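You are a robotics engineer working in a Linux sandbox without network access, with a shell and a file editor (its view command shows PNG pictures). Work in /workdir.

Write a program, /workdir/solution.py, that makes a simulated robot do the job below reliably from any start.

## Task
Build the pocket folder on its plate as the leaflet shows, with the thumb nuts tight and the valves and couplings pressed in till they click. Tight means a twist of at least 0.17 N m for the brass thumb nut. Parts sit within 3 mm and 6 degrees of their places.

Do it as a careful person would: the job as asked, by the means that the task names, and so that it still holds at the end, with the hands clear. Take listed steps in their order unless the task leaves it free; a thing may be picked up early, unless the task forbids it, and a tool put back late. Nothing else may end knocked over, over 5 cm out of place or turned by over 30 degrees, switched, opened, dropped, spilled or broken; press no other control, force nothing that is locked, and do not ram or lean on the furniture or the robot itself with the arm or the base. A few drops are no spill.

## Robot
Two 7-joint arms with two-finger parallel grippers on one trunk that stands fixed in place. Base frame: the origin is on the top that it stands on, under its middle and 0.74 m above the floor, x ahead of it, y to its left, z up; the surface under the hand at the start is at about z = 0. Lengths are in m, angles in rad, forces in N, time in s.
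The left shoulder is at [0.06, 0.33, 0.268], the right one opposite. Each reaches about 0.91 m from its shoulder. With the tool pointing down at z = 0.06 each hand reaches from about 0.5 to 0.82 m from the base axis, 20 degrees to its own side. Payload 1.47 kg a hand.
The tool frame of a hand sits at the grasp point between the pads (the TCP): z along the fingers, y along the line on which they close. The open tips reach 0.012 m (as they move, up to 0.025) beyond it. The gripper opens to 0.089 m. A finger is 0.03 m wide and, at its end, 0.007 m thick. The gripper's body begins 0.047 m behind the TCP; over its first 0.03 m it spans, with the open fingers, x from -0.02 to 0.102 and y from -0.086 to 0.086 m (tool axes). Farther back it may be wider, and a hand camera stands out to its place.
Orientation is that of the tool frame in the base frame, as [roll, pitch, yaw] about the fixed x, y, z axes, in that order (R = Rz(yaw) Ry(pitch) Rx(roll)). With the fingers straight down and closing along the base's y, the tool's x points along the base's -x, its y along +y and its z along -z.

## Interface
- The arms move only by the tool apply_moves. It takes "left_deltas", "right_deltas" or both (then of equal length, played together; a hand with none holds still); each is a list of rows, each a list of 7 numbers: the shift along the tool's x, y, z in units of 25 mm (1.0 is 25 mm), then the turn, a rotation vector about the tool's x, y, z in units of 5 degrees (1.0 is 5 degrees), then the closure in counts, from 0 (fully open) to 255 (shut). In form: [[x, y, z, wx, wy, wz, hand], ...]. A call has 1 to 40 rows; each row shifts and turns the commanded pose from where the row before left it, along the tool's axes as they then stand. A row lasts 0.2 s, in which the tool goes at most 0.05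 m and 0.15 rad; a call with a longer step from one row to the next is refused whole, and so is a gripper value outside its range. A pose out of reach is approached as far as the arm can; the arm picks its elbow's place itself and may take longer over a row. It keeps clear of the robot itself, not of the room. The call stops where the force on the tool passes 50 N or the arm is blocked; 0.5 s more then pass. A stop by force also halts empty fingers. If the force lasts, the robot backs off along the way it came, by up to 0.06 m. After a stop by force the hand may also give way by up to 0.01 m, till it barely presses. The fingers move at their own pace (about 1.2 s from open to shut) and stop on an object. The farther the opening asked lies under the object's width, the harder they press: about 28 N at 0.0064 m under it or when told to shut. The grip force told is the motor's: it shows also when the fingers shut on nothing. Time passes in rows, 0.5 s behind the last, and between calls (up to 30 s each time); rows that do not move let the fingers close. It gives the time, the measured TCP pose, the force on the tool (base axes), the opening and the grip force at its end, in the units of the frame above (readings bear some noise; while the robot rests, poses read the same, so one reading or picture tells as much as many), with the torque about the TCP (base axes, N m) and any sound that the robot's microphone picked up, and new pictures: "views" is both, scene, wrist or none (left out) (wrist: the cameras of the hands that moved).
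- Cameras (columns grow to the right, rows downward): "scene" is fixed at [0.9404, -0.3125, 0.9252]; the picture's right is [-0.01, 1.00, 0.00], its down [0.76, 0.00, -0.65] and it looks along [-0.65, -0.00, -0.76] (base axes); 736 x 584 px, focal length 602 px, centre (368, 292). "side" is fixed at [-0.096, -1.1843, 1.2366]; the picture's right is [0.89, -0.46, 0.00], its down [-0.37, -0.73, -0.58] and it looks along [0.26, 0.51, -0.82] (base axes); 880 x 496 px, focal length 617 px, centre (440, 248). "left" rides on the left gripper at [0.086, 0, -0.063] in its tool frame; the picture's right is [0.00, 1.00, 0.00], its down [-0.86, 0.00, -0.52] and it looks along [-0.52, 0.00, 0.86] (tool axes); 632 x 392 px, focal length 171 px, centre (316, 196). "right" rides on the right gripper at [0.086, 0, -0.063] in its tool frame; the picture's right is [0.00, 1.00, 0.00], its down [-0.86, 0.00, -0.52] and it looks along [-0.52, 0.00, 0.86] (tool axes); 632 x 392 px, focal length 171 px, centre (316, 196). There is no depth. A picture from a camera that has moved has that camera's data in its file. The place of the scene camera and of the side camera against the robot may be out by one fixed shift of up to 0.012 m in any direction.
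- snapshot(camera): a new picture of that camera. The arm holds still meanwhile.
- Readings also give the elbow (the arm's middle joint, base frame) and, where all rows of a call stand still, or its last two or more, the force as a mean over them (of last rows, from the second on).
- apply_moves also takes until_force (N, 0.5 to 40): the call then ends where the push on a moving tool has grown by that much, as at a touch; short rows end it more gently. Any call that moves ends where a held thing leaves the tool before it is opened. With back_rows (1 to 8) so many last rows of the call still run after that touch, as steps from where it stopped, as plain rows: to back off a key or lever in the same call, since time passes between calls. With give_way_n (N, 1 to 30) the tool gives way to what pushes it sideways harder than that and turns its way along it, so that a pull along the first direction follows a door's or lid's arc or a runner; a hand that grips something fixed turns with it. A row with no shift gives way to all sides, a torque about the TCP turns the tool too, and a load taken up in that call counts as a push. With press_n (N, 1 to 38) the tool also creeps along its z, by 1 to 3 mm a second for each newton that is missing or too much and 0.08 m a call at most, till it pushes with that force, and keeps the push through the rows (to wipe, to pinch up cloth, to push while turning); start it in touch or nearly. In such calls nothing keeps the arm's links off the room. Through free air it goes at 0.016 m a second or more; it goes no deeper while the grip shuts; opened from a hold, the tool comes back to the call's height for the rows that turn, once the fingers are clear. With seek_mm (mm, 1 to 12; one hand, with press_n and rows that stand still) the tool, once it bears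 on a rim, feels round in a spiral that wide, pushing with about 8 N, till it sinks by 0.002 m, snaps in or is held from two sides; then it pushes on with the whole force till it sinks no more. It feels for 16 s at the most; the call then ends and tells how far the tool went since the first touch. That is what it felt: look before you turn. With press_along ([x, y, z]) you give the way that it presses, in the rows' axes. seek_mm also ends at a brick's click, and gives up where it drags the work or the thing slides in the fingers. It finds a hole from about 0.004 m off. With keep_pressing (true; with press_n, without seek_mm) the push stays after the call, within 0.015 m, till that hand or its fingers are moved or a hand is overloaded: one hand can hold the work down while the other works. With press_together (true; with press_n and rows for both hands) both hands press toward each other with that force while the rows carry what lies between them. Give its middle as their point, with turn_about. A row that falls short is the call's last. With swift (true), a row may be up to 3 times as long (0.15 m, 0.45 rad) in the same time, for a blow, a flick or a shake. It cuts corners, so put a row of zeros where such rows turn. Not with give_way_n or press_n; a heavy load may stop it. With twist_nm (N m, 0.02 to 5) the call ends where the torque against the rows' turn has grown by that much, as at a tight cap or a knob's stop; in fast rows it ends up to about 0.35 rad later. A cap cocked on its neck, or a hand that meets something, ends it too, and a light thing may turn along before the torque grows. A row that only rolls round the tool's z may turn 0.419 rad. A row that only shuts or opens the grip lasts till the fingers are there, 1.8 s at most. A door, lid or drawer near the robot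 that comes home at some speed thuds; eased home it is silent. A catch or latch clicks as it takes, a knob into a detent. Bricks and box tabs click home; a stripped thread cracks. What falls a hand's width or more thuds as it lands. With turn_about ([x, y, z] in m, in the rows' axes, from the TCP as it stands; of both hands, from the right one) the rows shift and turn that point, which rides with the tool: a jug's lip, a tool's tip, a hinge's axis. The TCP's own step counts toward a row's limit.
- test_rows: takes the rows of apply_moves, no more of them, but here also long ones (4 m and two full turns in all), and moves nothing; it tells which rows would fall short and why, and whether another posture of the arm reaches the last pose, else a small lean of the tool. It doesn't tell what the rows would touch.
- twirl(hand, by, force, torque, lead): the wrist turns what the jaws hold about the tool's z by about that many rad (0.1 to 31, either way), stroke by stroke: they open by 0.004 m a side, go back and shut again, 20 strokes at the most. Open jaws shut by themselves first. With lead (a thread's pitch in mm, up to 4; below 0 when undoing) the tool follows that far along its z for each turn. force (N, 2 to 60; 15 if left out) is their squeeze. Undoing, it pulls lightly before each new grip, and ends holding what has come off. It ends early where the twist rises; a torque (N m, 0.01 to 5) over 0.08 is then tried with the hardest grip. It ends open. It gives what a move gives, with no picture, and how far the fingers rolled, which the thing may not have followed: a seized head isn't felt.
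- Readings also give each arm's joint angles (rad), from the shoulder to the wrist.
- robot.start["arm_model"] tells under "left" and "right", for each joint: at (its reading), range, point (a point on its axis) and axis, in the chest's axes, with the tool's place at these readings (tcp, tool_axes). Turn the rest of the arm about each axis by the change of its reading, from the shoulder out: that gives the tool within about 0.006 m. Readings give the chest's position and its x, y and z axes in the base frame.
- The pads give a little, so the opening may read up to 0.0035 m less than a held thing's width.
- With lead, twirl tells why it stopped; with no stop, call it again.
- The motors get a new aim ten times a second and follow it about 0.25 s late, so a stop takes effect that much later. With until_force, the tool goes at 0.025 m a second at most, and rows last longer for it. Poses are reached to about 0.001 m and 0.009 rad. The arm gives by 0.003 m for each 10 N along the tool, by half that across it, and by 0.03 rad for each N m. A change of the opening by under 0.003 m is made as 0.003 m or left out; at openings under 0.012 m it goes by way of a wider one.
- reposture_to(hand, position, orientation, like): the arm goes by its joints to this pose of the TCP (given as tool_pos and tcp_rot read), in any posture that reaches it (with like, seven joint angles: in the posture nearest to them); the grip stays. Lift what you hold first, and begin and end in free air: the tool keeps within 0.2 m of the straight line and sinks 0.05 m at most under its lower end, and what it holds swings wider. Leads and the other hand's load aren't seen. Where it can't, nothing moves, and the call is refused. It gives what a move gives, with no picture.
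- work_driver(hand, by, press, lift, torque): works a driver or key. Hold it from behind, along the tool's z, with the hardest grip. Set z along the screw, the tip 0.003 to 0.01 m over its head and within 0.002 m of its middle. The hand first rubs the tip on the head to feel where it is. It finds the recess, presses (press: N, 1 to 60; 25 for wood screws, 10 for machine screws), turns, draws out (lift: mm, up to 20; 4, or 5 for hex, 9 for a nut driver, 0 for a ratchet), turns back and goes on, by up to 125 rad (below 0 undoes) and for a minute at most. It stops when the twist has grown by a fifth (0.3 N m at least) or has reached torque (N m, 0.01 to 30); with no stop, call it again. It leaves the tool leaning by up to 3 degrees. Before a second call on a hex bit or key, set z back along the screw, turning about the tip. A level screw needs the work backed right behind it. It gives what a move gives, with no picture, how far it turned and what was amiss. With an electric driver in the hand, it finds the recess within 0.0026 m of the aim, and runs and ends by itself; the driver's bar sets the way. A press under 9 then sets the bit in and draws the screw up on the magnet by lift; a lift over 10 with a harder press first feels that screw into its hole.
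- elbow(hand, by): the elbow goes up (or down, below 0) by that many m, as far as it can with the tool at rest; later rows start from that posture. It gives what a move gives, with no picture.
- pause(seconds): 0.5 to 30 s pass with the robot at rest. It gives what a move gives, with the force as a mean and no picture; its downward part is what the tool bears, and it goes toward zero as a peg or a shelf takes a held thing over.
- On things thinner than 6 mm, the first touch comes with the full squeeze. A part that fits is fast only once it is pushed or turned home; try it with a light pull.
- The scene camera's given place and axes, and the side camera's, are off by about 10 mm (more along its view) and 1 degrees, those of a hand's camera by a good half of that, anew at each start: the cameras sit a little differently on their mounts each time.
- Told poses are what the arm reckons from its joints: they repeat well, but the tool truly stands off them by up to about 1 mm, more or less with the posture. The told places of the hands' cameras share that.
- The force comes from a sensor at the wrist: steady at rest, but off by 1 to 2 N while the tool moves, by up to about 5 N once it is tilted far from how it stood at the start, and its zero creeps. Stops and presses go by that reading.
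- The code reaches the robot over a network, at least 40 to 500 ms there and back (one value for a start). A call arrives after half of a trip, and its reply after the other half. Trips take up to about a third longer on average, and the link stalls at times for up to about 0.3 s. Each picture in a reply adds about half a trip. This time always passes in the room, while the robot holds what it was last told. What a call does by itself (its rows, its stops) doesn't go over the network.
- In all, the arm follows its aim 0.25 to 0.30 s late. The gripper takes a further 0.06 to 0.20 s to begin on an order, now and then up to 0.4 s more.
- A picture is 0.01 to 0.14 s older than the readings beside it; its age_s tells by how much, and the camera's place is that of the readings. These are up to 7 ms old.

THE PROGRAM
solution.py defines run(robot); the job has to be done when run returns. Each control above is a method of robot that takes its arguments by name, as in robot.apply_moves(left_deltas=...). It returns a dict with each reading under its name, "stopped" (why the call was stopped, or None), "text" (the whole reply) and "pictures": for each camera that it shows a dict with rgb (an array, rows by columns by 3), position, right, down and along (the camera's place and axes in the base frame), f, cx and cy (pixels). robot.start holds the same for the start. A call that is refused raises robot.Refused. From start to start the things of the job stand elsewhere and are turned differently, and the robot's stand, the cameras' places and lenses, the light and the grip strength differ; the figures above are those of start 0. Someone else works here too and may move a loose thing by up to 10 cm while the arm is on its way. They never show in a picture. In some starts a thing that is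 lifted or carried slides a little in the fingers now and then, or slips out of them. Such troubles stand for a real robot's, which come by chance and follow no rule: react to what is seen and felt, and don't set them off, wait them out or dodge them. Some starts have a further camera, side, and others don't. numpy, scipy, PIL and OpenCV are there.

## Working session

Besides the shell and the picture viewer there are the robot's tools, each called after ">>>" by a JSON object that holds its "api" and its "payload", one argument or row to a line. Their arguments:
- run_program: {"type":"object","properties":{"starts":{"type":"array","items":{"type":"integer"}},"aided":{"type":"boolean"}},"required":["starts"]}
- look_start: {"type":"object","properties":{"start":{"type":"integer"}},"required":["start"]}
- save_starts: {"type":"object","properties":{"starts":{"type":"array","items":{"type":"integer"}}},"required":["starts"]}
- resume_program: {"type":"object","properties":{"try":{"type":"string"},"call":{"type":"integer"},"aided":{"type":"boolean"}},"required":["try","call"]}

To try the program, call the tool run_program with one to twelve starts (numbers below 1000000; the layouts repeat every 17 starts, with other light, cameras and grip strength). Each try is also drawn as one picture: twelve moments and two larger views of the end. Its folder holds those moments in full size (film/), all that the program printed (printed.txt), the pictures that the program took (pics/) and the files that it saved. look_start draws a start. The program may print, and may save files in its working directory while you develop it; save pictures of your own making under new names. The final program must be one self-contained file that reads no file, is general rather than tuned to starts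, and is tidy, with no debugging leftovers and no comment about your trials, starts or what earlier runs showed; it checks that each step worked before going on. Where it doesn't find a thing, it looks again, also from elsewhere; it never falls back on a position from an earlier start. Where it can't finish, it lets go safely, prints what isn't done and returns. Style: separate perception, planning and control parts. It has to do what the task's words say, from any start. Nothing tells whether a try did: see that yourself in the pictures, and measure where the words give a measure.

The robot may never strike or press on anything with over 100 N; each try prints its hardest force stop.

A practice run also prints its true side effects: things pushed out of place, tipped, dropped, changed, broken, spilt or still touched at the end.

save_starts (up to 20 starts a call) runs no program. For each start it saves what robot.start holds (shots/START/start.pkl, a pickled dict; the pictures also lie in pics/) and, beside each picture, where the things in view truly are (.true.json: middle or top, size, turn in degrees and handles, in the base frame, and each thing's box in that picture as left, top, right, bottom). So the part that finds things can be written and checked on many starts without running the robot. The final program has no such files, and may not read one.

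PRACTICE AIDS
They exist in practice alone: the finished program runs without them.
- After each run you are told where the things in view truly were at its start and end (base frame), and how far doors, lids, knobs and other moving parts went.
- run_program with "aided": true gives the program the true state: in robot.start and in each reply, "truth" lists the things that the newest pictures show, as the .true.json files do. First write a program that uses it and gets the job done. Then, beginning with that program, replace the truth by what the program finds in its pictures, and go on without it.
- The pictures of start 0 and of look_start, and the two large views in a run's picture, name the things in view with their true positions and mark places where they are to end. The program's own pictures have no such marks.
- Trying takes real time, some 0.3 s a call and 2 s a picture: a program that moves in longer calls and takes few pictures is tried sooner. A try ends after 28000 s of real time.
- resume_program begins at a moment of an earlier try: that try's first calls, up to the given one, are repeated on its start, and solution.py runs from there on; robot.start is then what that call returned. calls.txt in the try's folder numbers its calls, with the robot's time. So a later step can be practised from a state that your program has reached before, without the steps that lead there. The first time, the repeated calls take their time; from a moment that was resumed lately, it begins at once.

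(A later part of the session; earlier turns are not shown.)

```bash
cd /workdir && cat src/a_geometry.py src/b_models.py
```

```text
"""Builds the pocket folder on its plate, step by step as the leaflet shows.

The file has six parts: geometry, models of the things, perception, planning,
control and the job itself.  Poses are 4 x 4 matrices, lengths are in metres.
"""

import functools
import itertools
from collections import namedtuple

import cv2
import numpy as np
from scipy import ndimage
from scipy.sparse.csgraph import dijkstra
from scipy.spatial import Delaunay
from scipy.spatial.transform import Rotation

MM = 0.001
DEG = np.pi / 180
X, Y, Z = np.eye(3)


# =============================================================================
# Geometry
# =============================================================================

def frame(rotation=np.eye(3), position=(0, 0, 0)):
    pose = np.eye(4)
    pose[:3, :3] = rotation
    pose[:3, 3] = position
    return pose


def shift(vector):
    return frame(position=vector)


def turn(axis, angle):
    return frame(Rotation.from_rotvec(np.asarray(axis, float) * angle).as_matrix())


def planar(x, y, yaw, z=0.0):
    return shift((x, y, z)) @ turn(Z, yaw)


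def twist(six):
    """The pose of a small shift (first three numbers) and turn (last three)."""
    return frame(Rotation.from_rotvec(six[3:]).as_matrix(), six[:3])


def untwist(pose):
    return np.r_[pose[:3, 3], Rotation.from_matrix(pose[:3, :3]).as_rotvec()]


def inverse(pose):
    return frame(pose[:3, :3].T, -pose[:3, :3].T @ pose[:3, 3])


def carry(pose, points):
    return np.asarray(points) @ pose[:3, :3].T + pose[:3, 3]


def raised(pose, height):
    return shift((0, 0, height)) @ pose


def place_of(pose):
    return pose[:3, 3]


def heading(vector):
    return np.arctan2(vector[1], vector[0])


def wrap(angle):
    return (angle + np.pi) % (2 * np.pi) - np.pi


def length(vectors):
    return np.linalg.norm(vectors, axis=-1)


def unit(vectors):
    vectors = np.asarray(vectors, float)
    return vectors / np.maximum(length(vectors), 1e-12)[..., None]


def lean_of(pose):
    """The angle between a pose's z axis and the vertical."""
    return np.arccos(np.clip(pose[2, 2], -1, 1))


def rectangle(x0, x1, y0, y1):
    return np.array([(x0, y0), (x1, y0), (x1, y1), (x0, y1)], float)


def circle(radius, centre=(0, 0), corners=20):
    angles = np.arange(corners) * 2 * np.pi / corners
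    return np.c_[np.cos(angles), np.sin(angles)] * radius + centre


def rounded(x0, x1, y0, y1, radius):
    centres = rectangle(x0 + radius, x1 - radius, y0 + radius, y1 - radius)
    arcs = np.roll(circle(radius, corners=8), 4, 0)
    return np.array([centre + arcs[(2 * i + k) % 8] for i, centre in enumerate(centres)
                     for k in range(3)])


def mirrored(half):
    """Closes the y > 0 half of an outline, given counter-clockwise."""
    return np.array(list(half) + [(x, -y) for x, y in reversed(half) if y], float)


class Boxes:
    """Boxes given by their poses and half sizes."""

    def __init__(self, poses, halves):
        self.poses, self.halves = poses, halves

    def __getitem__(self, index):
        return Boxes(self.poses[index], self.halves[index])

    @staticmethod
    def joined(groups):
        return Boxes(np.concatenate([np.zeros((0, 4, 4))] + [group.poses for group in groups]),
                     np.concatenate([np.zeros((0, 3))] + [group.halves for group in groups]))

    def at(self, poses):
        """These boxes carried by a pose, or by each of a stack of poses in turn."""
        moved = (np.reshape(poses, (-1, 1, 4, 4)) @ self.poses).reshape(-1, 4, 4)
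        return Boxes(moved, np.resize(self.halves, (len(moved), 3)))

    def floors(self):
        return self.poses[:, 2, 3] - (np.abs(self.poses[:, 2, :3]) * self.halves).sum(1)

    def distances(self, points):
        """From each box (rows) to each point (columns)."""
        local = (points - self.poses[:, None, :3, 3]) @ self.poses[:, :3, :3]
        return length(np.maximum(np.abs(local) - self.halves[:, None], 0))

    def gaps(self, others, limit):
        """For each box the gap to the nearest of the others, below 0 where they cut."""
        gaps = np.full(len(self.poses), limit)
        centres, radii = self.poses[:, :3, 3], length(self.halves)
        middle = centres.mean(0)
        others = others[others.distances(middle)[:, 0]
                        < (length(centres - middle) + radii).max() + limit]
        j, i = np.nonzero(others.distances(centres) < radii + limit)
        back = self.poses[i, :3, :3]
        theirs = others.poses[j, :3, :3].transpose(0, 2, 1) @ back
        offset = (others.poses[j, None, :3, 3] - centres[i, None]) @ back
        crossed = np.cross(np.eye(3)[:, None], theirs[:, None]).reshape(-1, 9, 3)
        crossed[length(crossed) < 1e-6] = X
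        axes = np.concatenate([np.zeros_like(theirs) + np.eye(3), theirs, unit(crossed)], 1)
        apart = (np.abs((axes * offset).sum(2)) - (np.abs(axes) * self.halves[i, None]).sum(2)
                 - (np.abs(axes @ theirs.transpose(0, 2, 1)) * others.halves[j, None]).sum(2))
        np.minimum.at(gaps, i, apart.max(1))
        return gaps


class Shape:
    """A thing's form: convex solids, and points on the edges a camera can see.

    The building methods take millimetres.  A weight tells how well an edge
    shows in pictures; edges of weight 0 only hide what lies behind them.
    """

    def __init__(self, spacing=1.5):
        self.spacing = spacing
        self._solids, self._boxes, self._rows = [], [], []

    def _edge(self, a, b, face_a, face_b, sharp, weight, painted=False):
        if weight:
            count = max(1, round(length(b - a) / self.spacing + 0.013))
            for share in (np.arange(count) + 0.5) / count:
                self._rows.append(np.r_[(a + share * (b - a)) * MM, unit(b - a),
                                        face_a, face_b, sharp, weight, painted])

    def loft(self, lower, upper, z0, z1, weight=1.0, rims=(1, 1), at=np.eye(4)):
        """A solid between two counter-clockwise outlines; rims weigh their creases."""
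        low = carry(at, np.c_[lower, np.full(len(lower), z0)])
        high = carry(at, np.c_[upper, np.full(len(upper), z1)])
        up = at[:3, 2]
        sides = unit(np.cross(np.roll(low, -1, 0) - low, high - low))
        for i, side in enumerate(sides):
            j = (i + 1) % len(sides)
            sharp = side @ sides[j] < 0.7
            self._edge(low[j], high[j], side, sides[j], 0.3 * sharp, weight)
            if rims[0] is not None:
                self._edge(low[i], low[j], side, -up, rims[0], weight)
            if rims[1] is not None:
                self._edge(high[i], high[j], side, up, rims[1], weight)
        normals = np.vstack([sides, -up, up])
        through = np.vstack([low, low[0], high[0]]) * MM
        self._solids.append((normals, (normals * through).sum(1), np.vstack([low, high]) * MM))
        both = np.vstack([lower, upper])
        least, most = np.r_[both.min(0), z0], np.r_[both.max(0), z1]
        self._boxes.append((frame(at[:3, :3], carry(at, (least + most) / 2) * MM),
                            (most - least) / 2 * MM))
        return self

    def block(self, x0, x1, y0, y1, z0, z1, **options):
        """A box that shows no edges."""
        return self.prism(rectangle(x0, x1, min(y0, y1), max(y0, y1)), z0, z1, weight=0, **options)

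    def prism(self, outline, z0, z1, **options):
        return self.loft(outline, outline, z0, z1, **options)

    def lathe(self, profile, centre=(0, 0), corners=20, **options):
        """A solid of revolution from (radius, z) pairs with z rising."""
        for (r0, z0), (r1, z1) in zip(profile, profile[1:]):
            if z1 > z0:
                self.loft(circle(r0, centre, corners), circle(r1, centre, corners),
                          z0, z1, **options)
        return self

    def mark(self, outline, z, weight=1.0, painted=False, at=np.eye(4)):
        """The rim of a hole, the border of a patch or a painted line on a top face."""
        points = carry(at, np.c_[outline, np.full(len(outline), z)])
        for a, b in zip(points, np.roll(points, -1, 0)):
            self._edge(a, b, at[:3, 2], at[:3, 2], 1, weight, painted)
        return self

    def done(self):
        rows = np.array(self._rows).reshape(-1, 15)
        self.points, self.tangents = rows[:, :3], rows[:, 3:6]
        self._face_a, self._face_b = rows[:, 6:9], rows[:, 9:12]
        self._sharp, self._weight = rows[:, 12], rows[:, 13]
        self.painted = rows[:, 14] > 0
        self.corners = np.vstack([solid[2] for solid in self._solids])
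        self.boxes = Boxes(*map(np.array, zip(*self._boxes)))
        self.middle = (self.corners.min(0) + self.corners.max(0)) / 2
        self.radius = length(self.corners - self.middle).max()
        return self

    def hides(self, eye, points, grown=-0.15 * MM):
        """Which points this shape hides from the eye, both in its own frame."""
        hidden = np.zeros(len(points), bool)
        rays = eye - points
        offsets = self.boxes.poses[:, None, :3, 3] - points
        shares = np.clip((offsets * rays).sum(2) / (rays ** 2).sum(1), 0, 1)
        close = length(offsets - shares[..., None] * rays) < length(self.boxes.halves)[:, None] + grown
        for i in np.flatnonzero(close.any(1)):
            normals, levels, _ = self._solids[i]
            slope = rays[close[i]] @ normals.T
            slope[np.abs(slope) < 1e-12] = 1e-12
            cut = (levels + grown - points[close[i]] @ normals.T) / slope
            enter = np.where(slope < 0, cut, 0).max(1, initial=0)
            leave = np.where(slope > 0, cut, 1).min(1, initial=1)
            hidden[close[i]] |= enter < leave
        return hidden

    def facing(self, eyes):
        """The weight of each edge point (columns) as it faces each eye (rows)."""
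        rays = np.reshape(eyes, (-1, 1, 3)) - self.points
        front_a = (rays * self._face_a).sum(2) > 0
        front_b = (rays * self._face_b).sum(2) > 0
        return self._weight * np.where(front_a != front_b, 1, self._sharp * front_a)


# =============================================================================
# Models
# =============================================================================

FULL_OPENING = 88.8 * MM
PAD_HALF = 15 * MM
FINGER_BOXES, VISIBLE_BOXES = 4, 8


def pointing(yaw, tilt=0.0):
    """The tool with its camera toward the yaw; with no tilt the fingers point straight down."""
    return turn(Z, yaw) @ turn(X, np.pi) @ turn(Y, tilt)


def tip_reach(opening):
    """How far the fingertips reach beyond the TCP; they swing on 55 mm links."""
    return np.sqrt(55 ** 2 - (opening / MM / 2 - 8.95) ** 2) * MM - 30 * MM


@functools.lru_cache(maxsize=None)
def _gripper(opening_mm):
    half, tip = opening_mm / 2, tip_reach(opening_mm * MM) / MM
    shape = Shape()
    for side in (1, -1):
        shape.block(-15, 15, side * half, side * (half + 7), tip - 12, tip)
        shape.block(-15, 15, side * half, side * (half + 14), tip - 40, tip - 12)
    for side in (1, -1):
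        shape.block(-18, 18, side * (half + 4), side * (half + 30), -47, tip - 34)
    wide = max(54, half + 45)
    shape.block(-28, 28, -wide, wide, -80, -45)
    shape.block(-41, 41, -52, 52, -175, -80)
    shape.block(-66, -35, -20, 20, -119, -71)
    shape.block(35, 100, -12, 12, -168, -88)
    shape.block(-18, 18, -18, 18, -18, 18, at=shift((93, 0, -75)) @ turn(Y, -31 * DEG))
    return shape.done()


def gripper(opening):
    """The gripper in its tool frame: the finger boxes come first, the camera comes last."""
    return _gripper(round(opening / MM * 2) / 2)


# The plate's frame has x toward the leaflet and its origin on the table.
PLATE_TOP = 14
POCKET = mirrored([(88, 66), (-20, 60), (-50, 0)])
KNOB_X = 28.3
BAR_OFFSET, CYLINDER_SPAN = 21, 66


def _fold_frames():
    """For each folded edge of the pocket a frame at its middle, with y pointing outward."""
    frames = []
    for a, b in zip(POCKET, POCKET[1:]):
        frames.append(planar(*(a + b) / 2 * MM, heading(a - b), PLATE_TOP * MM))
    return frames


TEMPLATE_SEAT = planar(KNOB_X * MM, 0, 0, PLATE_TOP * MM)
BAR_SEATS = [fold @ shift((0, BAR_OFFSET * MM, 0)) for fold in _fold_frames()]
CYLINDER_SEATS = [seat @ planar(0, CYLINDER_SPAN * MM, -90 * DEG) for seat in BAR_SEATS]
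BAR_HOLES = (32, 20, 20, 32)
MANIFOLD_SEAT = planar(124 * MM, 0, -90 * DEG, PLATE_TOP * MM)
NUT_SEAT = shift((0, 0, 30 * MM))
VALVE_SEAT = shift((33 * MM, 0, 30 * MM))
RED_SEAT, GREEN_SEAT = shift((-20 * MM, 0, 22 * MM)), shift((20 * MM, 0, 22 * MM))


def _plate():
    shape = Shape(4).prism(rectangle(-149, 149, -184, 184), 0, PLATE_TOP, rims=(0, 0))
    shape.mark(mirrored([(88.2, 66.25), (-20.2, 60.2), (-50.35, 0)]), PLATE_TOP, 2, painted=True)
    pins = [((64, y), 3, 9) for y in (36, -36)] + [((124, 48), 3, 15), ((124, -48), 4.5, 15)]
    for seat, hole in zip(BAR_SEATS, BAR_HOLES):
        pins += [(carry(seat, (x * MM, 0, 0))[:2] / MM, 3, 9) for x in (hole, -hole)]
    pins += [(place_of(seat)[:2] / MM, 3, 41) for seat in CYLINDER_SEATS]
    for centre, radius, height in pins:
        shape.prism(circle(radius, centre, 8), PLATE_TOP, PLATE_TOP + height, weight=0)
    return shape.done()


def _template():
    shape = Shape(3).prism(POCKET - (KNOB_X, 0), 0, 2, rims=(0, 0))
    shape.lathe([(7, 2), (7, 10)], rims=(0, 0), weight=0.5)
    shape.lathe([(11, 10), (11, 23), (9.5, 24.5)], rims=(0, 0))
    for y in (36, -36):
        shape.mark(circle(3.6, (64 - KNOB_X, y), 12), 2, 0.5)
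    return shape.done()


def _bar(half, hole):
    outline = np.array([(4 - half, -17), (half - 4, -17), (half, -8), (half, 11), (-half, 11),
                        (-half, -8)])
    shape = Shape().prism(outline, 0, 3, rims=(0, 0))
    shape.prism(rectangle(-11, 11, -11, 11), 3, 15, rims=(None, 0.3))
    shape.lathe([(2.9, 15), (2.9, 25.5), (2, 27)], corners=12, rims=(0, 0), weight=0.5)
    for x in (hole, -hole):
        shape.mark(circle(3.6, (x, 0), 16), 3, 0.6)
    return shape.done()


def _cylinder():
    shape = Shape().prism(rounded(-12.8, 42.9, -15, 15, 2), 0, 30, rims=(0, 0.2))
    shape.lathe([(2.5, 43), (2.5, 58)], corners=12, rims=(None, None), weight=0.4,
                at=shift((0, 0, 19.5)) @ turn(Y, 90 * DEG))
    shape.lathe([(8, 16.5), (8, 23.3)], (CYLINDER_SPAN, 0), rims=(0, 0.5), weight=0.6)
    shape.mark(circle(3.6, (CYLINDER_SPAN, 0), 16), 23.3, 0.6).mark(circle(3.6, corners=16), 30)
    return shape.mark(circle(3.25, (33, 0), 16), 30).mark(circle(5.75, (33, 0)), 30).done()


def _nut():
    shape = Shape(2).lathe([(7, 0), (7, 4)], weight=0)
    shape.lathe([(12.5, 4), (12.5, 14)], corners=32, rims=(0, 0.5))
    return shape.mark(circle(2.8, corners=16), 14).done()


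def _valve():
    shape = Shape().lathe([(1.5, -11), (2.4, -9.5)], corners=12, rims=(0, None), weight=0.3)
    shape.lathe([(2.4, -9.5), (2.4, 0)], corners=12, rims=(None, None))
    shape.lathe([(7, 0), (7, 15.7)], rims=(0.5, 0.5))
    return shape.lathe([(5.4, 15.7), (5.4, 24)], rims=(None, 0.3), weight=0.7).done()


def _coupling():
    shape = Shape().lathe([(2.8, -12.2), (3.75, -10.7), (3.75, 0)], corners=16, rims=(0, 0))
    shape.lathe([(8.7, 0), (8.7, 19.8)], corners=24, rims=(0.3, 0.3))
    return shape.lathe([(4.7, 19.8), (4.7, 29), (3.7, 32)], corners=16, rims=(0, 0)).done()


def _manifold():
    shape = Shape(2).prism(rounded(-62, 62, -15, 15, 3), 0, 22, rims=(0, 1), weight=0.6)
    for x, radius in ((-20, 12.45), (20, 12.45), (-20, 4.4), (20, 4.4), (-48, 3.5), (48, 5)):
        shape.mark(circle(radius, (x, 0), 32 if radius > 5 else 16), 22)
    return shape.done()


def _rack():
    shape = Shape(3).prism(rounded(-76, 76, -39, 39, 3), 0, 16, rims=(0, 0.3))
    for x in (-54.8, -18.3, 18.3, 54.8):
        shape.mark(circle(4.1, (x, 19.8), 12), 16)
    for x in (-25.4, 25.4):
        shape.mark(circle(5.1, (x, -18.8), 12), 16)
    return shape.done()


def _leaflet():
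    """The leaflet on its stand: x points away from the plate, the origin is at its foot."""
    page = shift((0, 0, -2)) @ turn(Z, -90 * DEG) @ turn(X, 60 * DEG)
    shape = Shape(8).prism(rectangle(-209, 209, 10, 308), -3, 0, at=page, weight=0.4, rims=(None, 0))
    for picture in ([(-174.5, 261.5), (-105, 244.5), (-125, 205.5), (-195, 223)],
                    [(-131.2, 95.7), (-40.3, 73.8), (-66, 22.2), (-159.7, 44.7)],
                    rectangle(59, 142, 22, 89)):
        shape.mark(np.array(picture), 0, at=page)
    shape.block(5, 200, -205, 205, 0, 6).block(85, 200, -150, 150, 0, 135)
    return shape.done()


def _foot():
    """The flange on which an arm stands, with its plugs."""
    shape = Shape().block(-92, -40, -28, 28, 15, 56)
    for angle in range(0, 180, 30):
        shape.block(-63, 63, -17, 17, 0, 11, at=turn(Z, angle * DEG))
    return shape.done()


def _mast_foot():
    """The foot of the mast between the arms, with its motor and bracket."""
    shape = Shape().block(-32, 32, -32, 32, 40, 88).block(-110, 71, -24, 24, 88, 108)
    for angle in range(0, 180, 30):
        shape.block(-47, 47, -12.5, 12.5, 0, 40, at=turn(Z, angle * DEG))
    return shape.done()


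def _surroundings():
    """Where furniture may stand round the table, in the frame of the plate at its middle."""
    shape = Shape().block(520, 1500, -1500, 1500, -500, 1500)
    for side in (1, -1):
        shape.block(420, 1500, side * 560, side * 1500, -500, 1500)
        shape.block(-900, 1500, side * 780, side * 1500, -500, 220)
    return shape.done()


PLATE, LEAFLET, FOOT, MAST_FOOT = _plate(), _leaflet(), _foot(), _mast_foot()
SURROUNDINGS = _surroundings()
UPRIGHT, LYING = np.eye(4), turn(Y, 90 * DEG)


# Where the pads can take hold, in mm: the point between them, the axis along which they close,
# the width there, how far the hold reaches to either side, and how deep below the point the
# tips should go and may go.
Site = namedtuple("Site", "point axis width reach depth deepest cost", defaults=[0])


class Kind:
    """What the things of one kind share.

    tones: the colours that give it away; they show at the core points (mm).
    rests: the ways in which it lies on a flat top.
    entry: how far above its seat it first meets a pin or a hole (mm).
    chance: the evidence that clutter may give for it.
    """

    def __init__(self, name, count, shape, tones, core, sites=(), entry=0, rests=(UPRIGHT,),
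                 is_round=False, chance=0.5):
        self.name, self.count, self.shape, self.tones = name, count, shape, tones
        self.core, self.sites, self.entry = np.array(core) * MM, sites, entry * MM
        self.is_round, self.chance = is_round, chance
        self.anchor = self.core.mean(0)
        self.rests = []
        for rest in rests:
            x, y, _ = carry(rest, self.anchor)
            self.rests.append(shift((-x, -y, -carry(rest, shape.corners)[:, 2].min())) @ rest)


def _row(start, end):
    return np.linspace(start, end, 6)


def _ring(radius, x, z):
    return np.c_[circle(radius, (x, 0), 6), np.full(6, z)]


def _all_round(height, *sizes):
    return [Site((0, 0, height), (x, y, 0), *sizes) for x, y in circle(1, corners=12)[:6]]


def _bar_kind(name, half, hole):
    sites = [Site((0, 0, 10), Y, 22, 11, 5, 5.3), Site((0, 0, 10), X, 22, 11, 5, 5.3, 0.3)]
    return Kind(name, 2, _bar(half, hole), ["dark"], _row((6 - half, -7, 5), (half - 6, -7, 5)),
                sites, entry=9)


def _plug_kind(name, count, shape, tone, radius, body, stem):
    """A part that lies on its side and is pushed into its hole stem first."""
    least, most = shape.corners[:, 2].min() / MM, shape.corners[:, 2].max() / MM
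    sites = [Site((0, 0, body / 2), Y, 2 * radius, body / 2, radius - 1.5, radius - 1.5),
             Site((0, 0, (least + most) / 2), Z, most - least, 2, 5, 5, 3)]
    core = _row((-0.57 * radius, 0, 0.25 * body), (-0.57 * radius, 0, 0.75 * body))
    return Kind(name, count, shape, [tone], core, sites, stem, [LYING], True, chance=0.3)


RACK = Kind("rack", 1, _rack(), ["wood"], _row((-60, 0, 16), (60, 0, 16)))
TEMPLATE = Kind("template", 1, _template(), ["dark"], _ring(5, 0, 19),
                _all_round(17, 22, 2, 8, 12), entry=9)
LONG_BAR, SHORT_BAR = _bar_kind("long bar", 48, 32), _bar_kind("short bar", 28, 20)
CYLINDER = Kind("cylinder", 4, _cylinder(), ["blue"], _row((-7, 0, 22), (37, 0, 22)),
                [Site((17, 0, 20), Y, 30, 22, 9, 15)], entry=41)
NUT = Kind("thumb nut", 4, _nut(), ["brass", "light"], _ring(8, 0, 12),
           _all_round(9, 23.5, 2, 5.5, 7), entry=11, is_round=True)
VALVE = _plug_kind("valve", 4, _valve(), "light", 7, 15.7, 11)
MANIFOLD = Kind("manifold", 1, _manifold(), ["red"], _ring(8.5, -20, 22),
                [Site((0, 0, 13), Y, 30, 25, 7, 9)], entry=15)
RED_COUPLING, GREEN_COUPLING = (_plug_kind(f"{tone} coupling", 1, _coupling(), tone, 8.7, 19.8, 12.2)
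                                for tone in ("red", "green"))
PLUGS = [VALVE, RED_COUPLING, GREEN_COUPLING]
KINDS = [RACK, TEMPLATE, LONG_BAR, SHORT_BAR, CYLINDER, NUT, MANIFOLD] + PLUGS


class Body:
    """A shape at a pose."""

    def __init__(self, shape, pose):
        self.shape, self.pose = shape, pose

    @property
    def middle(self):
        return carry(self.pose, self.shape.middle)

    @property
    def boxes(self):
        return self.shape.boxes.at(self.pose)

    def hides(self, eye, points, grown=0.0):
        back = inverse(self.pose)
        return self.shape.hides(carry(back, eye), carry(back, points), grown)


class Thing(Body):
    """A part, with the evidence and pixel size of its best view and the support of all views."""

    def __init__(self, kind, pose, evidence=0.0, pixel=np.inf, support=0.0):
        super().__init__(kind.shape, pose)
        self.kind, self.evidence, self.pixel, self.support = kind, evidence, pixel, support
        self.inspected = pixel < 0.75 * MM
```

```bash
cd /workdir && cat src/c1_views.py src/c2_things.py
```

```text
# =============================================================================
# Perception
# =============================================================================

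class TableGrid:
    """Square cells that cover the table round the robot; rows run along x."""

    LOW, HIGH = np.array([-0.36, -1.08]), np.array([0.88, 1.08])

    def __init__(self, cell, height, low=LOW, high=HIGH):
        self.cell = cell
        xs, ys = (np.arange(a, b, cell, dtype=np.float32) for a, b in zip(low, high))
        self.points = np.stack(np.meshgrid(xs, ys, np.float32(height), indexing="ij"), -1)[:, :, 0]


def camera_pose(picture):
    u, _, vt = np.linalg.svd(np.column_stack([picture[k] for k in ("right", "down", "along")]))
    return frame(u @ vt, picture["position"])


class View:
    """A hand camera's picture, with the camera's pose and what the robot covers in it."""

    def __init__(self, picture, tool, opening, robot_balls, correction):
        self.colours = picture["rgb"].astype(np.float32)
        self.size = np.array(self.colours.shape[1::-1])
        self.focal, self.centre = picture["f"], np.array([picture["cx"], picture["cy"]])
        self.told, self.tool, self.opening = camera_pose(picture), tool, opening
        self._robot_depth = self._depth_of(robot_balls)
        self._fields = {}
        self.correct(correction)

    def correct(self, correction):
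        """Sets how the camera truly sits against its told pose."""
        self.pose = self.told @ correction
        self.eye = place_of(self.pose)
        self._fingers = np.zeros(self.size[::-1], np.uint8)
        lattice = np.array(list(itertools.product(np.linspace(-1, 1, 5), repeat=3)))
        boxes = gripper(self.opening).boxes[:VISIBLE_BOXES].at(self.tool)
        for pose, half in zip(boxes.poses, boxes.halves):
            pixels, depths = self.project(carry(pose, lattice * half))
            hull = cv2.convexHull(np.round(pixels[depths > 0.01]).astype(np.int32))
            cv2.fillConvexPoly(self._fingers, hull, 1)
        self._fingers = cv2.dilate(self._fingers, np.ones((3, 3))) > 0

    def _depth_of(self, balls, step=4):
        columns, rows = np.meshgrid(*(np.arange(step / 2, n + step, step) for n in self.size))
        rays = np.dstack([(np.dstack([columns, rows]) - self.centre) / self.focal,
                          np.ones_like(rows)]).astype(np.float32)
        centres = carry(inverse(self.told), balls[:, :3]).astype(np.float32)
        along = unit(rays).astype(np.float32) @ centres.T
        met = (along > 0) & (length(centres) ** 2 - along ** 2 < (balls[:, 3] + 0.008) ** 2)
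        depth = np.where(met, along, 9).min(2) / length(rays)
        return np.kron(depth, np.ones((step, step)))

    def project(self, points):
        local = carry(inverse(self.pose), points)
        depths = np.maximum(local[..., 2], 1e-3)
        return self.centre + self.focal * local[..., :2] / depths[..., None], depths

    def shows(self, points):
        """Which points lie in the picture, not behind the robot."""
        pixels, depths = self.project(points)
        inside = ((pixels > 3) & (pixels < self.size - 3)).all(-1) & (depths > 0.02)
        column, row = np.moveaxis(np.where(inside[..., None], pixels, 0).astype(int), -1, 0)
        return inside & ~self._fingers[row, column] & (depths < self._robot_depth[row, column])

    def pixel_size(self, points):
        """The width of a pixel at the points."""
        return self.project(points)[1] / self.focal

    def slant(self, points):
        return np.arccos(unit(self.eye - points)[..., 2])

    def sample(self, pixels, image=None, method=cv2.INTER_LINEAR):
        return cv2.remap(self.colours if image is None else image,
                         np.clip(pixels - 0.5, -9, 9999).astype(np.float32), None, method,
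                         borderMode=cv2.BORDER_REPLICATE)

    def from_above(self, grid):
        """The colours on a grid, with the bare table as (1, 1, 1), and where they are known."""
        known = self.shows(grid.points)
        colours = self.sample(self.project(grid.points)[0])
        return colours / self.white, known

    def white(self):
        """The colour of the bare table."""
        pixels = self.colours[::3, ::3].reshape(-1, 3)
        light = pixels[pixels.min(1) > 0.75 * np.percentile(pixels.min(1), 92)]
        return np.median(light, 0)

    def edge_field(self, level):
        """Per pixel how clearly an edge runs there, as a vector at twice its normal's angle."""
        if level not in self._fields:
            image = cv2.resize(self.colours / self.white, None, fx=0.5 ** level, fy=0.5 ** level,
                               interpolation=cv2.INTER_AREA)
            image = cv2.GaussianBlur(image, None, 0.6)
            gx, gy = (cv2.Scharr(image, -1, dx, 1 - dx) / 32 for dx in (1, 0))
            xx, yy, xy = (cv2.GaussianBlur(product.mean(2), None, 0.7)
                          for product in (gx * gx, gy * gy, gx * gy))
            floor = 0.012 ** 2 + 3 * np.percentile(xx + yy, 30)
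            field = np.dstack([xx - yy, 2 * xy]) / (xx + yy + floor)[..., None]
            field[cv2.resize(self._fingers.astype(np.uint8), field.shape[1::-1]) > 0] = 0
            self._fields[level] = np.pad(field[1:-1, 1:-1], ((1, 1), (1, 1), (0, 0)))
        return self._fields[level]


class Outline:
    """The edge points of a shape that a view should show, and where they fall in it."""

    def __init__(self, view, shape, pose, others=()):
        self.view = view
        eye = carry(inverse(pose), view.eye)
        weights = shape.facing(eye)[0]
        index = np.flatnonzero(weights)
        index = index[~shape.hides(eye, shape.points[index])]
        whole = weights[index].sum()
        index = index[view.shows(carry(pose, shape.points[index]))]
        for other in others:
            index = index[~other.hides(view.eye, carry(pose, shape.points[index]))]
        self.share = weights[index].sum() / whole
        self.local, self.painted = shape.points[index], shape.painted[index]
        points = carry(pose, self.local)
        self.pixels = view.project(points)[0]
        runs = view.project(points + 0.1 * MM * shape.tangents[index] @ pose[:3, :3].T)[0] \
            - self.pixels
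        self.normals = unit(runs)[:, ::-1] * (1, -1)
        self.weights = weights[index] * np.minimum(length(runs) * 10 * shape.spacing, 3)
        self.contrasts = np.zeros(len(points))

    def evidence(self):
        """How well the picture bears the edges out, from about 0 (not at all) to 1."""
        if not len(self.pixels):
            return 0.0
        field = self.view.sample(self.pixels[None], self.view.edge_field(0))[0]
        return (field * doubled(self.normals)).sum(1) @ self.weights / self.weights.sum()

    def snap(self, reach):
        """Moves each point to the edge that the picture has within reach, and weighs it anew."""
        if not len(self.pixels):
            return self
        fine = max(1, round(reach / 5))
        steps = np.arange(-reach - 2 * fine, reach + 2.01 * fine, 0.25 * fine)
        across = self.pixels[:, None] + steps[:, None] * self.normals[:, None]
        along = self.normals[:, None, ::-1] * (0.7, -0.7) * fine
        profiles = sum(self.view.sample(across + k * along, method=cv2.INTER_CUBIC)
                       for k in (-1, 0, 1)) / (3 * self.view.white)
        profiles = ndimage.gaussian_filter1d(profiles, 1.5, axis=1)
        grey = profiles.mean(2)
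        strength = np.where(self.painted[:, None],
                            grey[:, 8:-8] - (grey[:, :-16] + grey[:, 16:]) / 2,
                            length(profiles[:, 10:-6] - profiles[:, 6:-10]) / np.sqrt(3))
        before, here, after, steps = strength[:, :-2], strength[:, 1:-1], strength[:, 2:], steps[9:-9]
        peaks = np.where((here >= before) & (here > after), here, 0)
        best = np.arange(len(peaks)), (peaks * np.exp(-1.4 * (steps / reach) ** 2)).argmax(1)
        bend = np.minimum(before[best] - 2 * here[best] + after[best], -1e-6)
        offsets = steps[best[1]] + fine * np.clip((before[best] - after[best]) / bend, -1, 1) / 8
        self.pixels = self.pixels + offsets[:, None] * self.normals
        self.weights = self.weights * np.clip((peaks[best] - 0.015) / 0.08, 0, 1)
        self.contrasts = strength.max(1).clip(0)
        return self

    def equations(self, pose, about, spread):
        """The misfits in pixels, their weights, and their slopes for twists in the given frames."""
        points = carry(pose, self.local)
        pixels, depths = self.view.project(points)
        misfits = ((pixels - self.pixels) * self.normals).sum(1)
        outward = ((pixels - self.view.centre) * self.normals).sum(1)
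        pulls = np.c_[self.view.focal * self.normals, -outward] / depths[:, None] \
            @ self.view.pose[:3, :3].T
        slopes = [np.c_[pulls @ axes[:3, :3], np.cross(points - place_of(axes), pulls) @ axes[:3, :3]]
                  for axes in about]
        return misfits, self.weights / (1 + (misfits / spread) ** 2) / EDGE_NOISE ** 2, np.hstack(slopes)


EDGE_NOISE = 0.9
ON_TABLE = np.array([20 * MM, 20 * MM, 0.2 * MM, 0.3 * DEG, 0.3 * DEG, 20 * DEG])


def doubled(normals):
    x, y = normals[..., 0], normals[..., 1]
    return np.stack([x * x - y * y, 2 * x * y], -1)


def fit(views, shape, pose, freedom=ON_TABLE, axes=None, reaches=(4, 2.5, 1.5), others=()):
    """Refines a pose on the pictures' edges.

    The freedom tells how far it may well shift along and turn about the axes.
    """
    axes = shift(carry(pose, shape.middle)) if axes is None else axes
    local, six = inverse(axes) @ pose, np.zeros(6)
    for reach in reaches:
        outlines = [Outline(view, shape, pose, others).snap(reach) for view in views]
        for _ in range(3):
            moved = axes @ shift(six[:3])
            misfits, weights, slopes = (np.concatenate(part) for part in zip(
                *(outline.equations(pose, [moved], 0.35 * reach) for outline in outlines)))
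            six -= np.linalg.solve(slopes.T * weights @ slopes + np.diag(freedom ** -2.0),
                                   slopes.T @ (weights * misfits) + six / freedom ** 2)
            pose = axes @ twist(six) @ local
    return pose


def calibrate(views, plate, plate_is_known=False):
    """Finds how a hand's camera truly sits, and the plate's pose, from views of the plate."""
    play = 0.5 * MM if plate_is_known else 0.05
    freedom = np.r_[play, play, 1e-5, 1e-4, 1e-4, 3 * play, [6 * MM] * 3, [0.6 * DEG] * 3]
    state, start = np.zeros(12), plate
    for reach in (12, 8, 5, 3, 2, 1.5):
        for view in views:
            view.correct(twist(state[6:]))
        outlines = [Outline(view, PLATE, plate).snap(reach) for view in views]
        for _ in range(3):
            misfits, weights, slopes = (np.concatenate(part) for part in zip(
                *(outline.equations(plate, [plate, outline.view.pose], 0.3 * reach)
                  for outline in outlines)))
            slopes[:, 6:] *= -1
            state -= np.linalg.solve(slopes.T * weights @ slopes + np.diag(freedom ** -2.0),
                                     slopes.T @ (weights * misfits) + state / freedom ** 2)
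            plate = start @ twist(state[:6])
            for view in views:
                view.pose = view.told @ twist(state[6:])
    for view in views:
        view.correct(twist(state[6:]))
    return twist(state[6:]), plate


def best_fit(view, shape, poses, **options):
    """Fits each of the poses; gives the best as (evidence, pose)."""
    fitted = [fit([view], shape, pose, **options) for pose in poses]
    return max(((Outline(view, shape, pose, options.get("others", ())).evidence(), pose)
                for pose in fitted), key=lambda pair: pair[0])


def find_plate(view):
    """The plate's pose from a view from high up, or None."""
    grid = TableGrid(6 * MM, PLATE_TOP * MM)
    colours, known = view.from_above(grid)
    shade = cv2.GaussianBlur(np.log(colours.mean(2) + 0.05), None, 1.2)
    known = cv2.erode(known.astype(np.uint8), np.ones((5, 5)))
    slopes = np.dstack(np.gradient(shade)) * known[..., None]
    slopes /= length(slopes)[..., None] + 0.03
    half = PLATE.boxes.halves[0, :2] / grid.cell
    offsets = np.dstack(np.mgrid[-42:43, -42:43])
    guesses = []
    for yaw in np.arange(0, np.pi, 4 * DEG):
        axes = turn(Z, yaw)[:2, :2]
        local = offsets @ axes
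        beyond = np.abs(local) - half
        rim = np.exp(-beyond ** 2) * (beyond[..., ::-1] < 0) * np.sign(local) @ axes.T
        score = sum(cv2.filter2D(slopes[..., k], -1, rim[..., k], borderType=cv2.BORDER_CONSTANT)
                    for k in (0, 1))
        guesses.append((score.max(), *grid.points.reshape(-1, 3)[score.argmax(), :2], yaw))
    _, x, y, yaw = max(guesses)
    loose = np.array([0.05, 0.05, 0.01, 1 * DEG, 1 * DEG, 0.3])
    evidence, pose = best_fit(view, PLATE, [planar(x, y, yaw), planar(x, y, yaw + np.pi)],
                              freedom=loose, reaches=(6, 4, 2))
    return evidence, planar(*place_of(pose)[:2], heading(pose[:3, 0]))


def search(view, shape, poses, shifts, level):
    """A rough evidence for each of the poses (rows) with each of the shifts (columns)."""
    some = slice(None, None, len(shape.points) // 260 + 1)
    back = inverse(view.pose)
    shifts = (shifts @ back[:3, :3].T).astype(np.float32)
    eyes = [carry(inverse(pose), view.eye) for pose in poses]
    scores = []
    for pose, weights in zip(poses, shape.facing(eyes)[:, some]):
        seen = weights > 0
        points = carry(back @ pose, shape.points[some][seen])
        tangents = shape.tangents[some][seen] @ (back @ pose)[:3, :3].T
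        runs = tangents[:, :2] - points[:, :2] * tangents[:, 2:] / points[:, 2:]
        weights = weights[seen] * length(runs)
        moved = points.astype(np.float32) + shifts[:, None]
        pixels = view.centre + view.focal * moved[..., :2] / np.maximum(moved[..., 2:], 0.01)
        field = view.sample(pixels * 0.5 ** level, view.edge_field(level))
        scores.append(field.reshape(len(shifts), -1)
                      @ (-doubled(unit(runs)) * weights[:, None]).ravel() / weights.sum())
    return np.array(scores)


def lattice(xs, ys):
    return np.array([(x, y, 0) for x in xs for y in ys])


def refine_leaflet(views, pose):
    freedom = np.array([0.02, 0.02, 0.002, 0.2 * DEG, 1 * DEG, 0.2])
    return fit(views, LEAFLET, pose, freedom, pose, reaches=(8, 5, 3, 2))


def find_leaflet(views, plate):
    """The leaflet's pose behind the plate, with the evidence for it."""
    poses = [plate @ planar(0.24, 0, yaw) for yaw in np.arange(-20, 21, 2.5) * DEG]
    shifts = lattice(np.arange(-84, 110, 7), np.arange(-200, 201, 7)) * MM @ plate[:3, :3].T
    scores = sum(search(view, LEAFLET, poses, shifts, 2) for view in views)
    row, column = np.unravel_index(scores.argmax(), scores.shape)
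    pose = refine_leaflet(views, shift(shifts[column]) @ poses[row])
    outlines = [Outline(view, LEAFLET, pose) for view in views]
    return np.average([outline.evidence() for outline in outlines],
                      weights=[outline.share + 1e-6 for outline in outlines]), pose


# For each tone: its strength in a colour, the size of its patches, and the least that counts.
TONES = {
    "blue": (lambda r, g, b: (b - r) / (r + g + b + 0.3), 34 * MM, 0.1),
    "red": (lambda r, g, b: (r - g - np.abs(g - b)) / (r + g + b + 0.3), 18 * MM, 0.05),
    "green": (lambda r, g, b: (g - np.maximum(r, b)) / (r + g + b + 0.3), 18 * MM, 0.04),
    "wood": (lambda r, g, b: np.minimum((r - b) / (r + g + b + 0.3), 0.1), 90 * MM, 0.04),
    "dark": (lambda r, g, b: -np.log(np.maximum(r, np.maximum(g, b)) + 0.2), 28 * MM, 0.2),
    "brass": (lambda r, g, b: (np.minimum(r, g) - b) / (r + g + b + 0.3), 24 * MM, 0.04),
    "light": (lambda r, g, b: np.log((r + g + b) / 3 + 0.1), 13 * MM, 0.035),
}


def patches(colours, known, grid, tone):
    """The middles of the patches of a tone in a picture from above, the strongest first."""
    strength, size, least = TONES[tone]
    cells = size / grid.cell
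    image = cv2.GaussianBlur(strength(*np.moveaxis(colours, 2, 0)).astype(np.float32), None, 0.7)
    image[~known] = strength(1.0, 1.0, 1.0)
    image = cv2.morphologyEx(image, cv2.MORPH_TOPHAT, np.ones((int(cells) * 2 + 1,) * 2))
    image = cv2.GaussianBlur(image, None, cells / 3.2)
    peaks = (image == ndimage.maximum_filter(image, int(cells / 2) * 2 + 1)) & (image > least) & known
    return grid.points[peaks][np.argsort(-image[peaks])].astype(float)


def guesses(view, kind, spot, floor):
    """The likeliest poses of a thing whose anchor shows at a spot."""
    pixel = view.pixel_size(spot)
    level = int(np.clip(np.log2(kind.shape.radius / pixel / 12), 0, 2))
    step = pixel * 2 ** level
    reach = np.ceil(max(7 * MM, 0.65 * length(kind.core - kind.anchor).max()) / step)
    shifts = lattice(*[np.arange(-reach, reach + 1) * step] * 2)
    found = []
    for rest in kind.rests:
        height = floor + carry(rest, kind.anchor)[2]
        x, y, _ = spot + (view.eye - spot) * (height - spot[2]) / (view.eye[2] - spot[2])
        yaws = [0] if kind.is_round and abs(rest[2, 2]) > 0.9 else np.arange(0, 360, 7.5) * DEG
        poses = [planar(x, y, yaw, floor) @ rest for yaw in yaws]
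        scores = search(view, kind.shape, poses, shifts, level)
        best = scores.max(1)
        tops = (best == ndimage.maximum_filter1d(best, 7, mode="wrap"))
        found += [(best[i], shift(shifts[scores[i].argmax()]) @ poses[i]) for i in np.flatnonzero(tops)]
    found.sort(key=lambda pair: -pair[0])
    return [pose for score, pose in found[:3] if score > max(0.27, 0.75 * found[0][0])]


def is_bare(colours):
    """Which of these colours may be the table's."""
    return (colours.min(-1) > 0.6) & (colours.min(-1) > 0.85 * colours.max(-1))


def stands_out(view, thing, tone, others, on_table):
    """Whether a thing's core has the tone and what lies round it has not."""
    outward = np.c_[circle(1, corners=16), np.zeros(16)]
    corners = carry(thing.pose, thing.shape.corners)
    drop = (view.eye[2] - corners[:, 2].min() - MM) / (view.eye[2] - corners[:, 2:])
    shadow = view.eye + (corners - view.eye) * drop
    ring = shadow[(outward @ shadow.T).argmax(1)] + 5 * MM * outward
    along = np.r_[0, np.cumsum(length(np.roll(ring, -1, 0) - ring))]
    ring = np.column_stack([np.interp(np.arange(32) / 32 * along[-1], along[:-1], column,
                                      period=along[-1]) for column in ring.T])
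    ring = ring[view.shows(ring)]
    for other in others:
        ring = ring[~other.hides(view.eye, ring)]
    core = carry(thing.pose, thing.kind.core)
    core = core[view.shows(core)]
    if len(ring) < 8 or len(core) < 4:
        return False
    around, inside = (view.sample(view.project(points)[0][None])[0] / view.white
                      for points in (ring, core))
    strength, _, least = TONES[tone]
    own = np.percentile(strength(*inside.T), 30)
    return (own > max(np.median(strength(*around.T)), strength(0.8, 0.8, 0.8)) + 0.7 * least
            and own > np.percentile(strength(*around.T), 85)
            and (not on_table or is_bare(around).mean() > 0.5))


def lying_play(kind, pose):
    """How a thing may be off on the table; a round one that stands has no turn to be found."""
    return ON_TABLE * (1, 1, 1, 1, 1, 1e-3 if kind.is_round and abs(pose[2, 2]) > 0.9 else 1)


def end_over_end(plug, pose):
    """The pose of a plug whose body is in the same place, with the stem at its other end."""
    return pose @ shift((0, 0, 2 * plug.anchor[2])) @ turn(X, np.pi)


def right_way_round(view, plug, pose, others):
    """A plug's pose or its reverse, by the edges that only one of the two would show."""
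    def own_edges(pose, rival):
        outline = Outline(view, plug.shape, pose, others)
        beyond = view.eye + 1.5 * (carry(pose, outline.local) - view.eye)
        own = ~Body(plug.shape, rival).hides(view.eye, beyond, view.pixel_size(place_of(pose)) / 2)
        weights = outline.weights[own]
        return np.sqrt(outline.snap(1).contrasts[own]) @ weights / (weights.sum() + 1e-9)

    reverse = fit([view], plug.shape, end_over_end(plug, pose), others=others)
    return pose if own_edges(pose, reverse) >= own_edges(reverse, pose) else reverse


def recognise(view, kind, poses, tones, others):
    """The thing that shows at one of the poses, or None."""
    if not poses:
        return None
    evidence, pose = best_fit(view, kind.shape, poses, freedom=lying_play(kind, poses[0]),
                              others=others)
    if kind in PLUGS and evidence > kind.chance:
        pose = right_way_round(view, kind, pose, others)
    outline = Outline(view, kind.shape, pose, others)
    thing = Thing(kind, pose, evidence, view.pixel_size(carry(pose, kind.anchor)),
                  outline.weights.sum() * (evidence - kind.chance))
    on_table = thing.boxes.floors().min() < 5 * MM
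    if evidence > kind.chance and outline.share > 0.55 \
            and any(stands_out(view, thing, tone, others, on_table) for tone in tones):
        return thing
    return None


def covers(eye, body, thing):
    """Whether a body takes the place of a thing's core, as seen from the eye."""
    return body.hides(eye, carry(thing.pose, thing.kind.core)).sum() >= 2


def detect(view, fixtures, low=TableGrid.LOW, high=TableGrid.HIGH):
    """The loose things that a view shows within a rectangle of the table."""
    grid = TableGrid(2 * MM, 10 * MM, low, high)
    colours, known = view.from_above(grid)
    table = cv2.blur((is_bare(colours) & known).astype(np.float32), (75, 75)) \
        > 0.3 * cv2.blur(known.astype(np.float32), (75, 75))
    found = []
    for tone in TONES:
        spots = patches(colours, known & table, grid, tone)
        spots = spots[(view.pixel_size(spots) < 3.2 * MM) & (view.slant(spots) < 58 * DEG)]
        others = fixtures + [thing for thing in found if thing.evidence > thing.kind.chance + 0.12]
        for body in others:
            spots = spots[~body.hides(view.eye, spots - 3 * MM * Z, 1.5 * MM)]
        for spot, kind in itertools.product(spots[:10], KINDS):
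            if tone in kind.tones:
                thing = recognise(view, kind, guesses(view, kind, spot, 0.0), [tone], others)
                found += [thing] if thing else []
    kept = []
    for thing in sorted(found, key=lambda thing: -thing.support):
        if not any(covers(view.eye, body, thing) for body in kept + fixtures) \
                and not any(covers(view.eye, thing, other) for other in kept):
            kept.append(thing)
    return kept


def measure_in_hand(view, held):
    """The pose of a held thing in the tool's frame; it may have slid between the pads."""
    def refined(start, freedom):
        pose = fit([view], held.shape, view.tool @ start,
                   np.array(freedom) * (MM, MM, MM, DEG, DEG, DEG), view.tool)
        return Outline(view, held.shape, pose).evidence(), inverse(view.tool) @ pose

    starts = [shift((x * MM, 0, z * MM)) @ turn(Y, swing * DEG) @ held.pose
              for x, z, swing in ((0, 0, 0), (0, 4, 0), (0, -4, 0), (4, 0, 0), (-4, 0, 0),
                                  (0, 0, 12), (0, 0, -12), (0, 8, 0))]
    if held.kind is VALVE:
        starts.append(end_over_end(VALVE, held.pose))
    evidence, pose = refined(held.pose, (0.4, 0.2, 0.4, 0.2, 0.5, 0.3))
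    best, slid = max((refined(start, (3, 0.2, 3, 0.2, 8, 0.5)) for start in starts),
                     key=lambda pair: pair[0])
    return (best, slid) if best > evidence + 0.06 else (evidence, pose)


def measure_seated(view, body, others):
    """The pose of a body that sits on its pins, where it has a little play."""
    play = np.array([0.7 * MM, 0.7 * MM, 0.1 * MM, 0.05 * DEG, 0.05 * DEG, 0.7 * DEG])
    return fit([view], body.shape, body.pose, play, others=others, reaches=(2.5, 1.5))


def stands_at(view, thing, others, rivals):
    """Whether a view bears out a thing's pose, and not one of the rival poses much better."""
    evidences = [Outline(view, thing.shape, measure_seated(view, Body(thing.shape, pose), others),
                         others).evidence() for pose in [thing.pose] + rivals]
    return evidences[0] > max(0.7 * thing.kind.chance, max(evidences) - 0.06)
```

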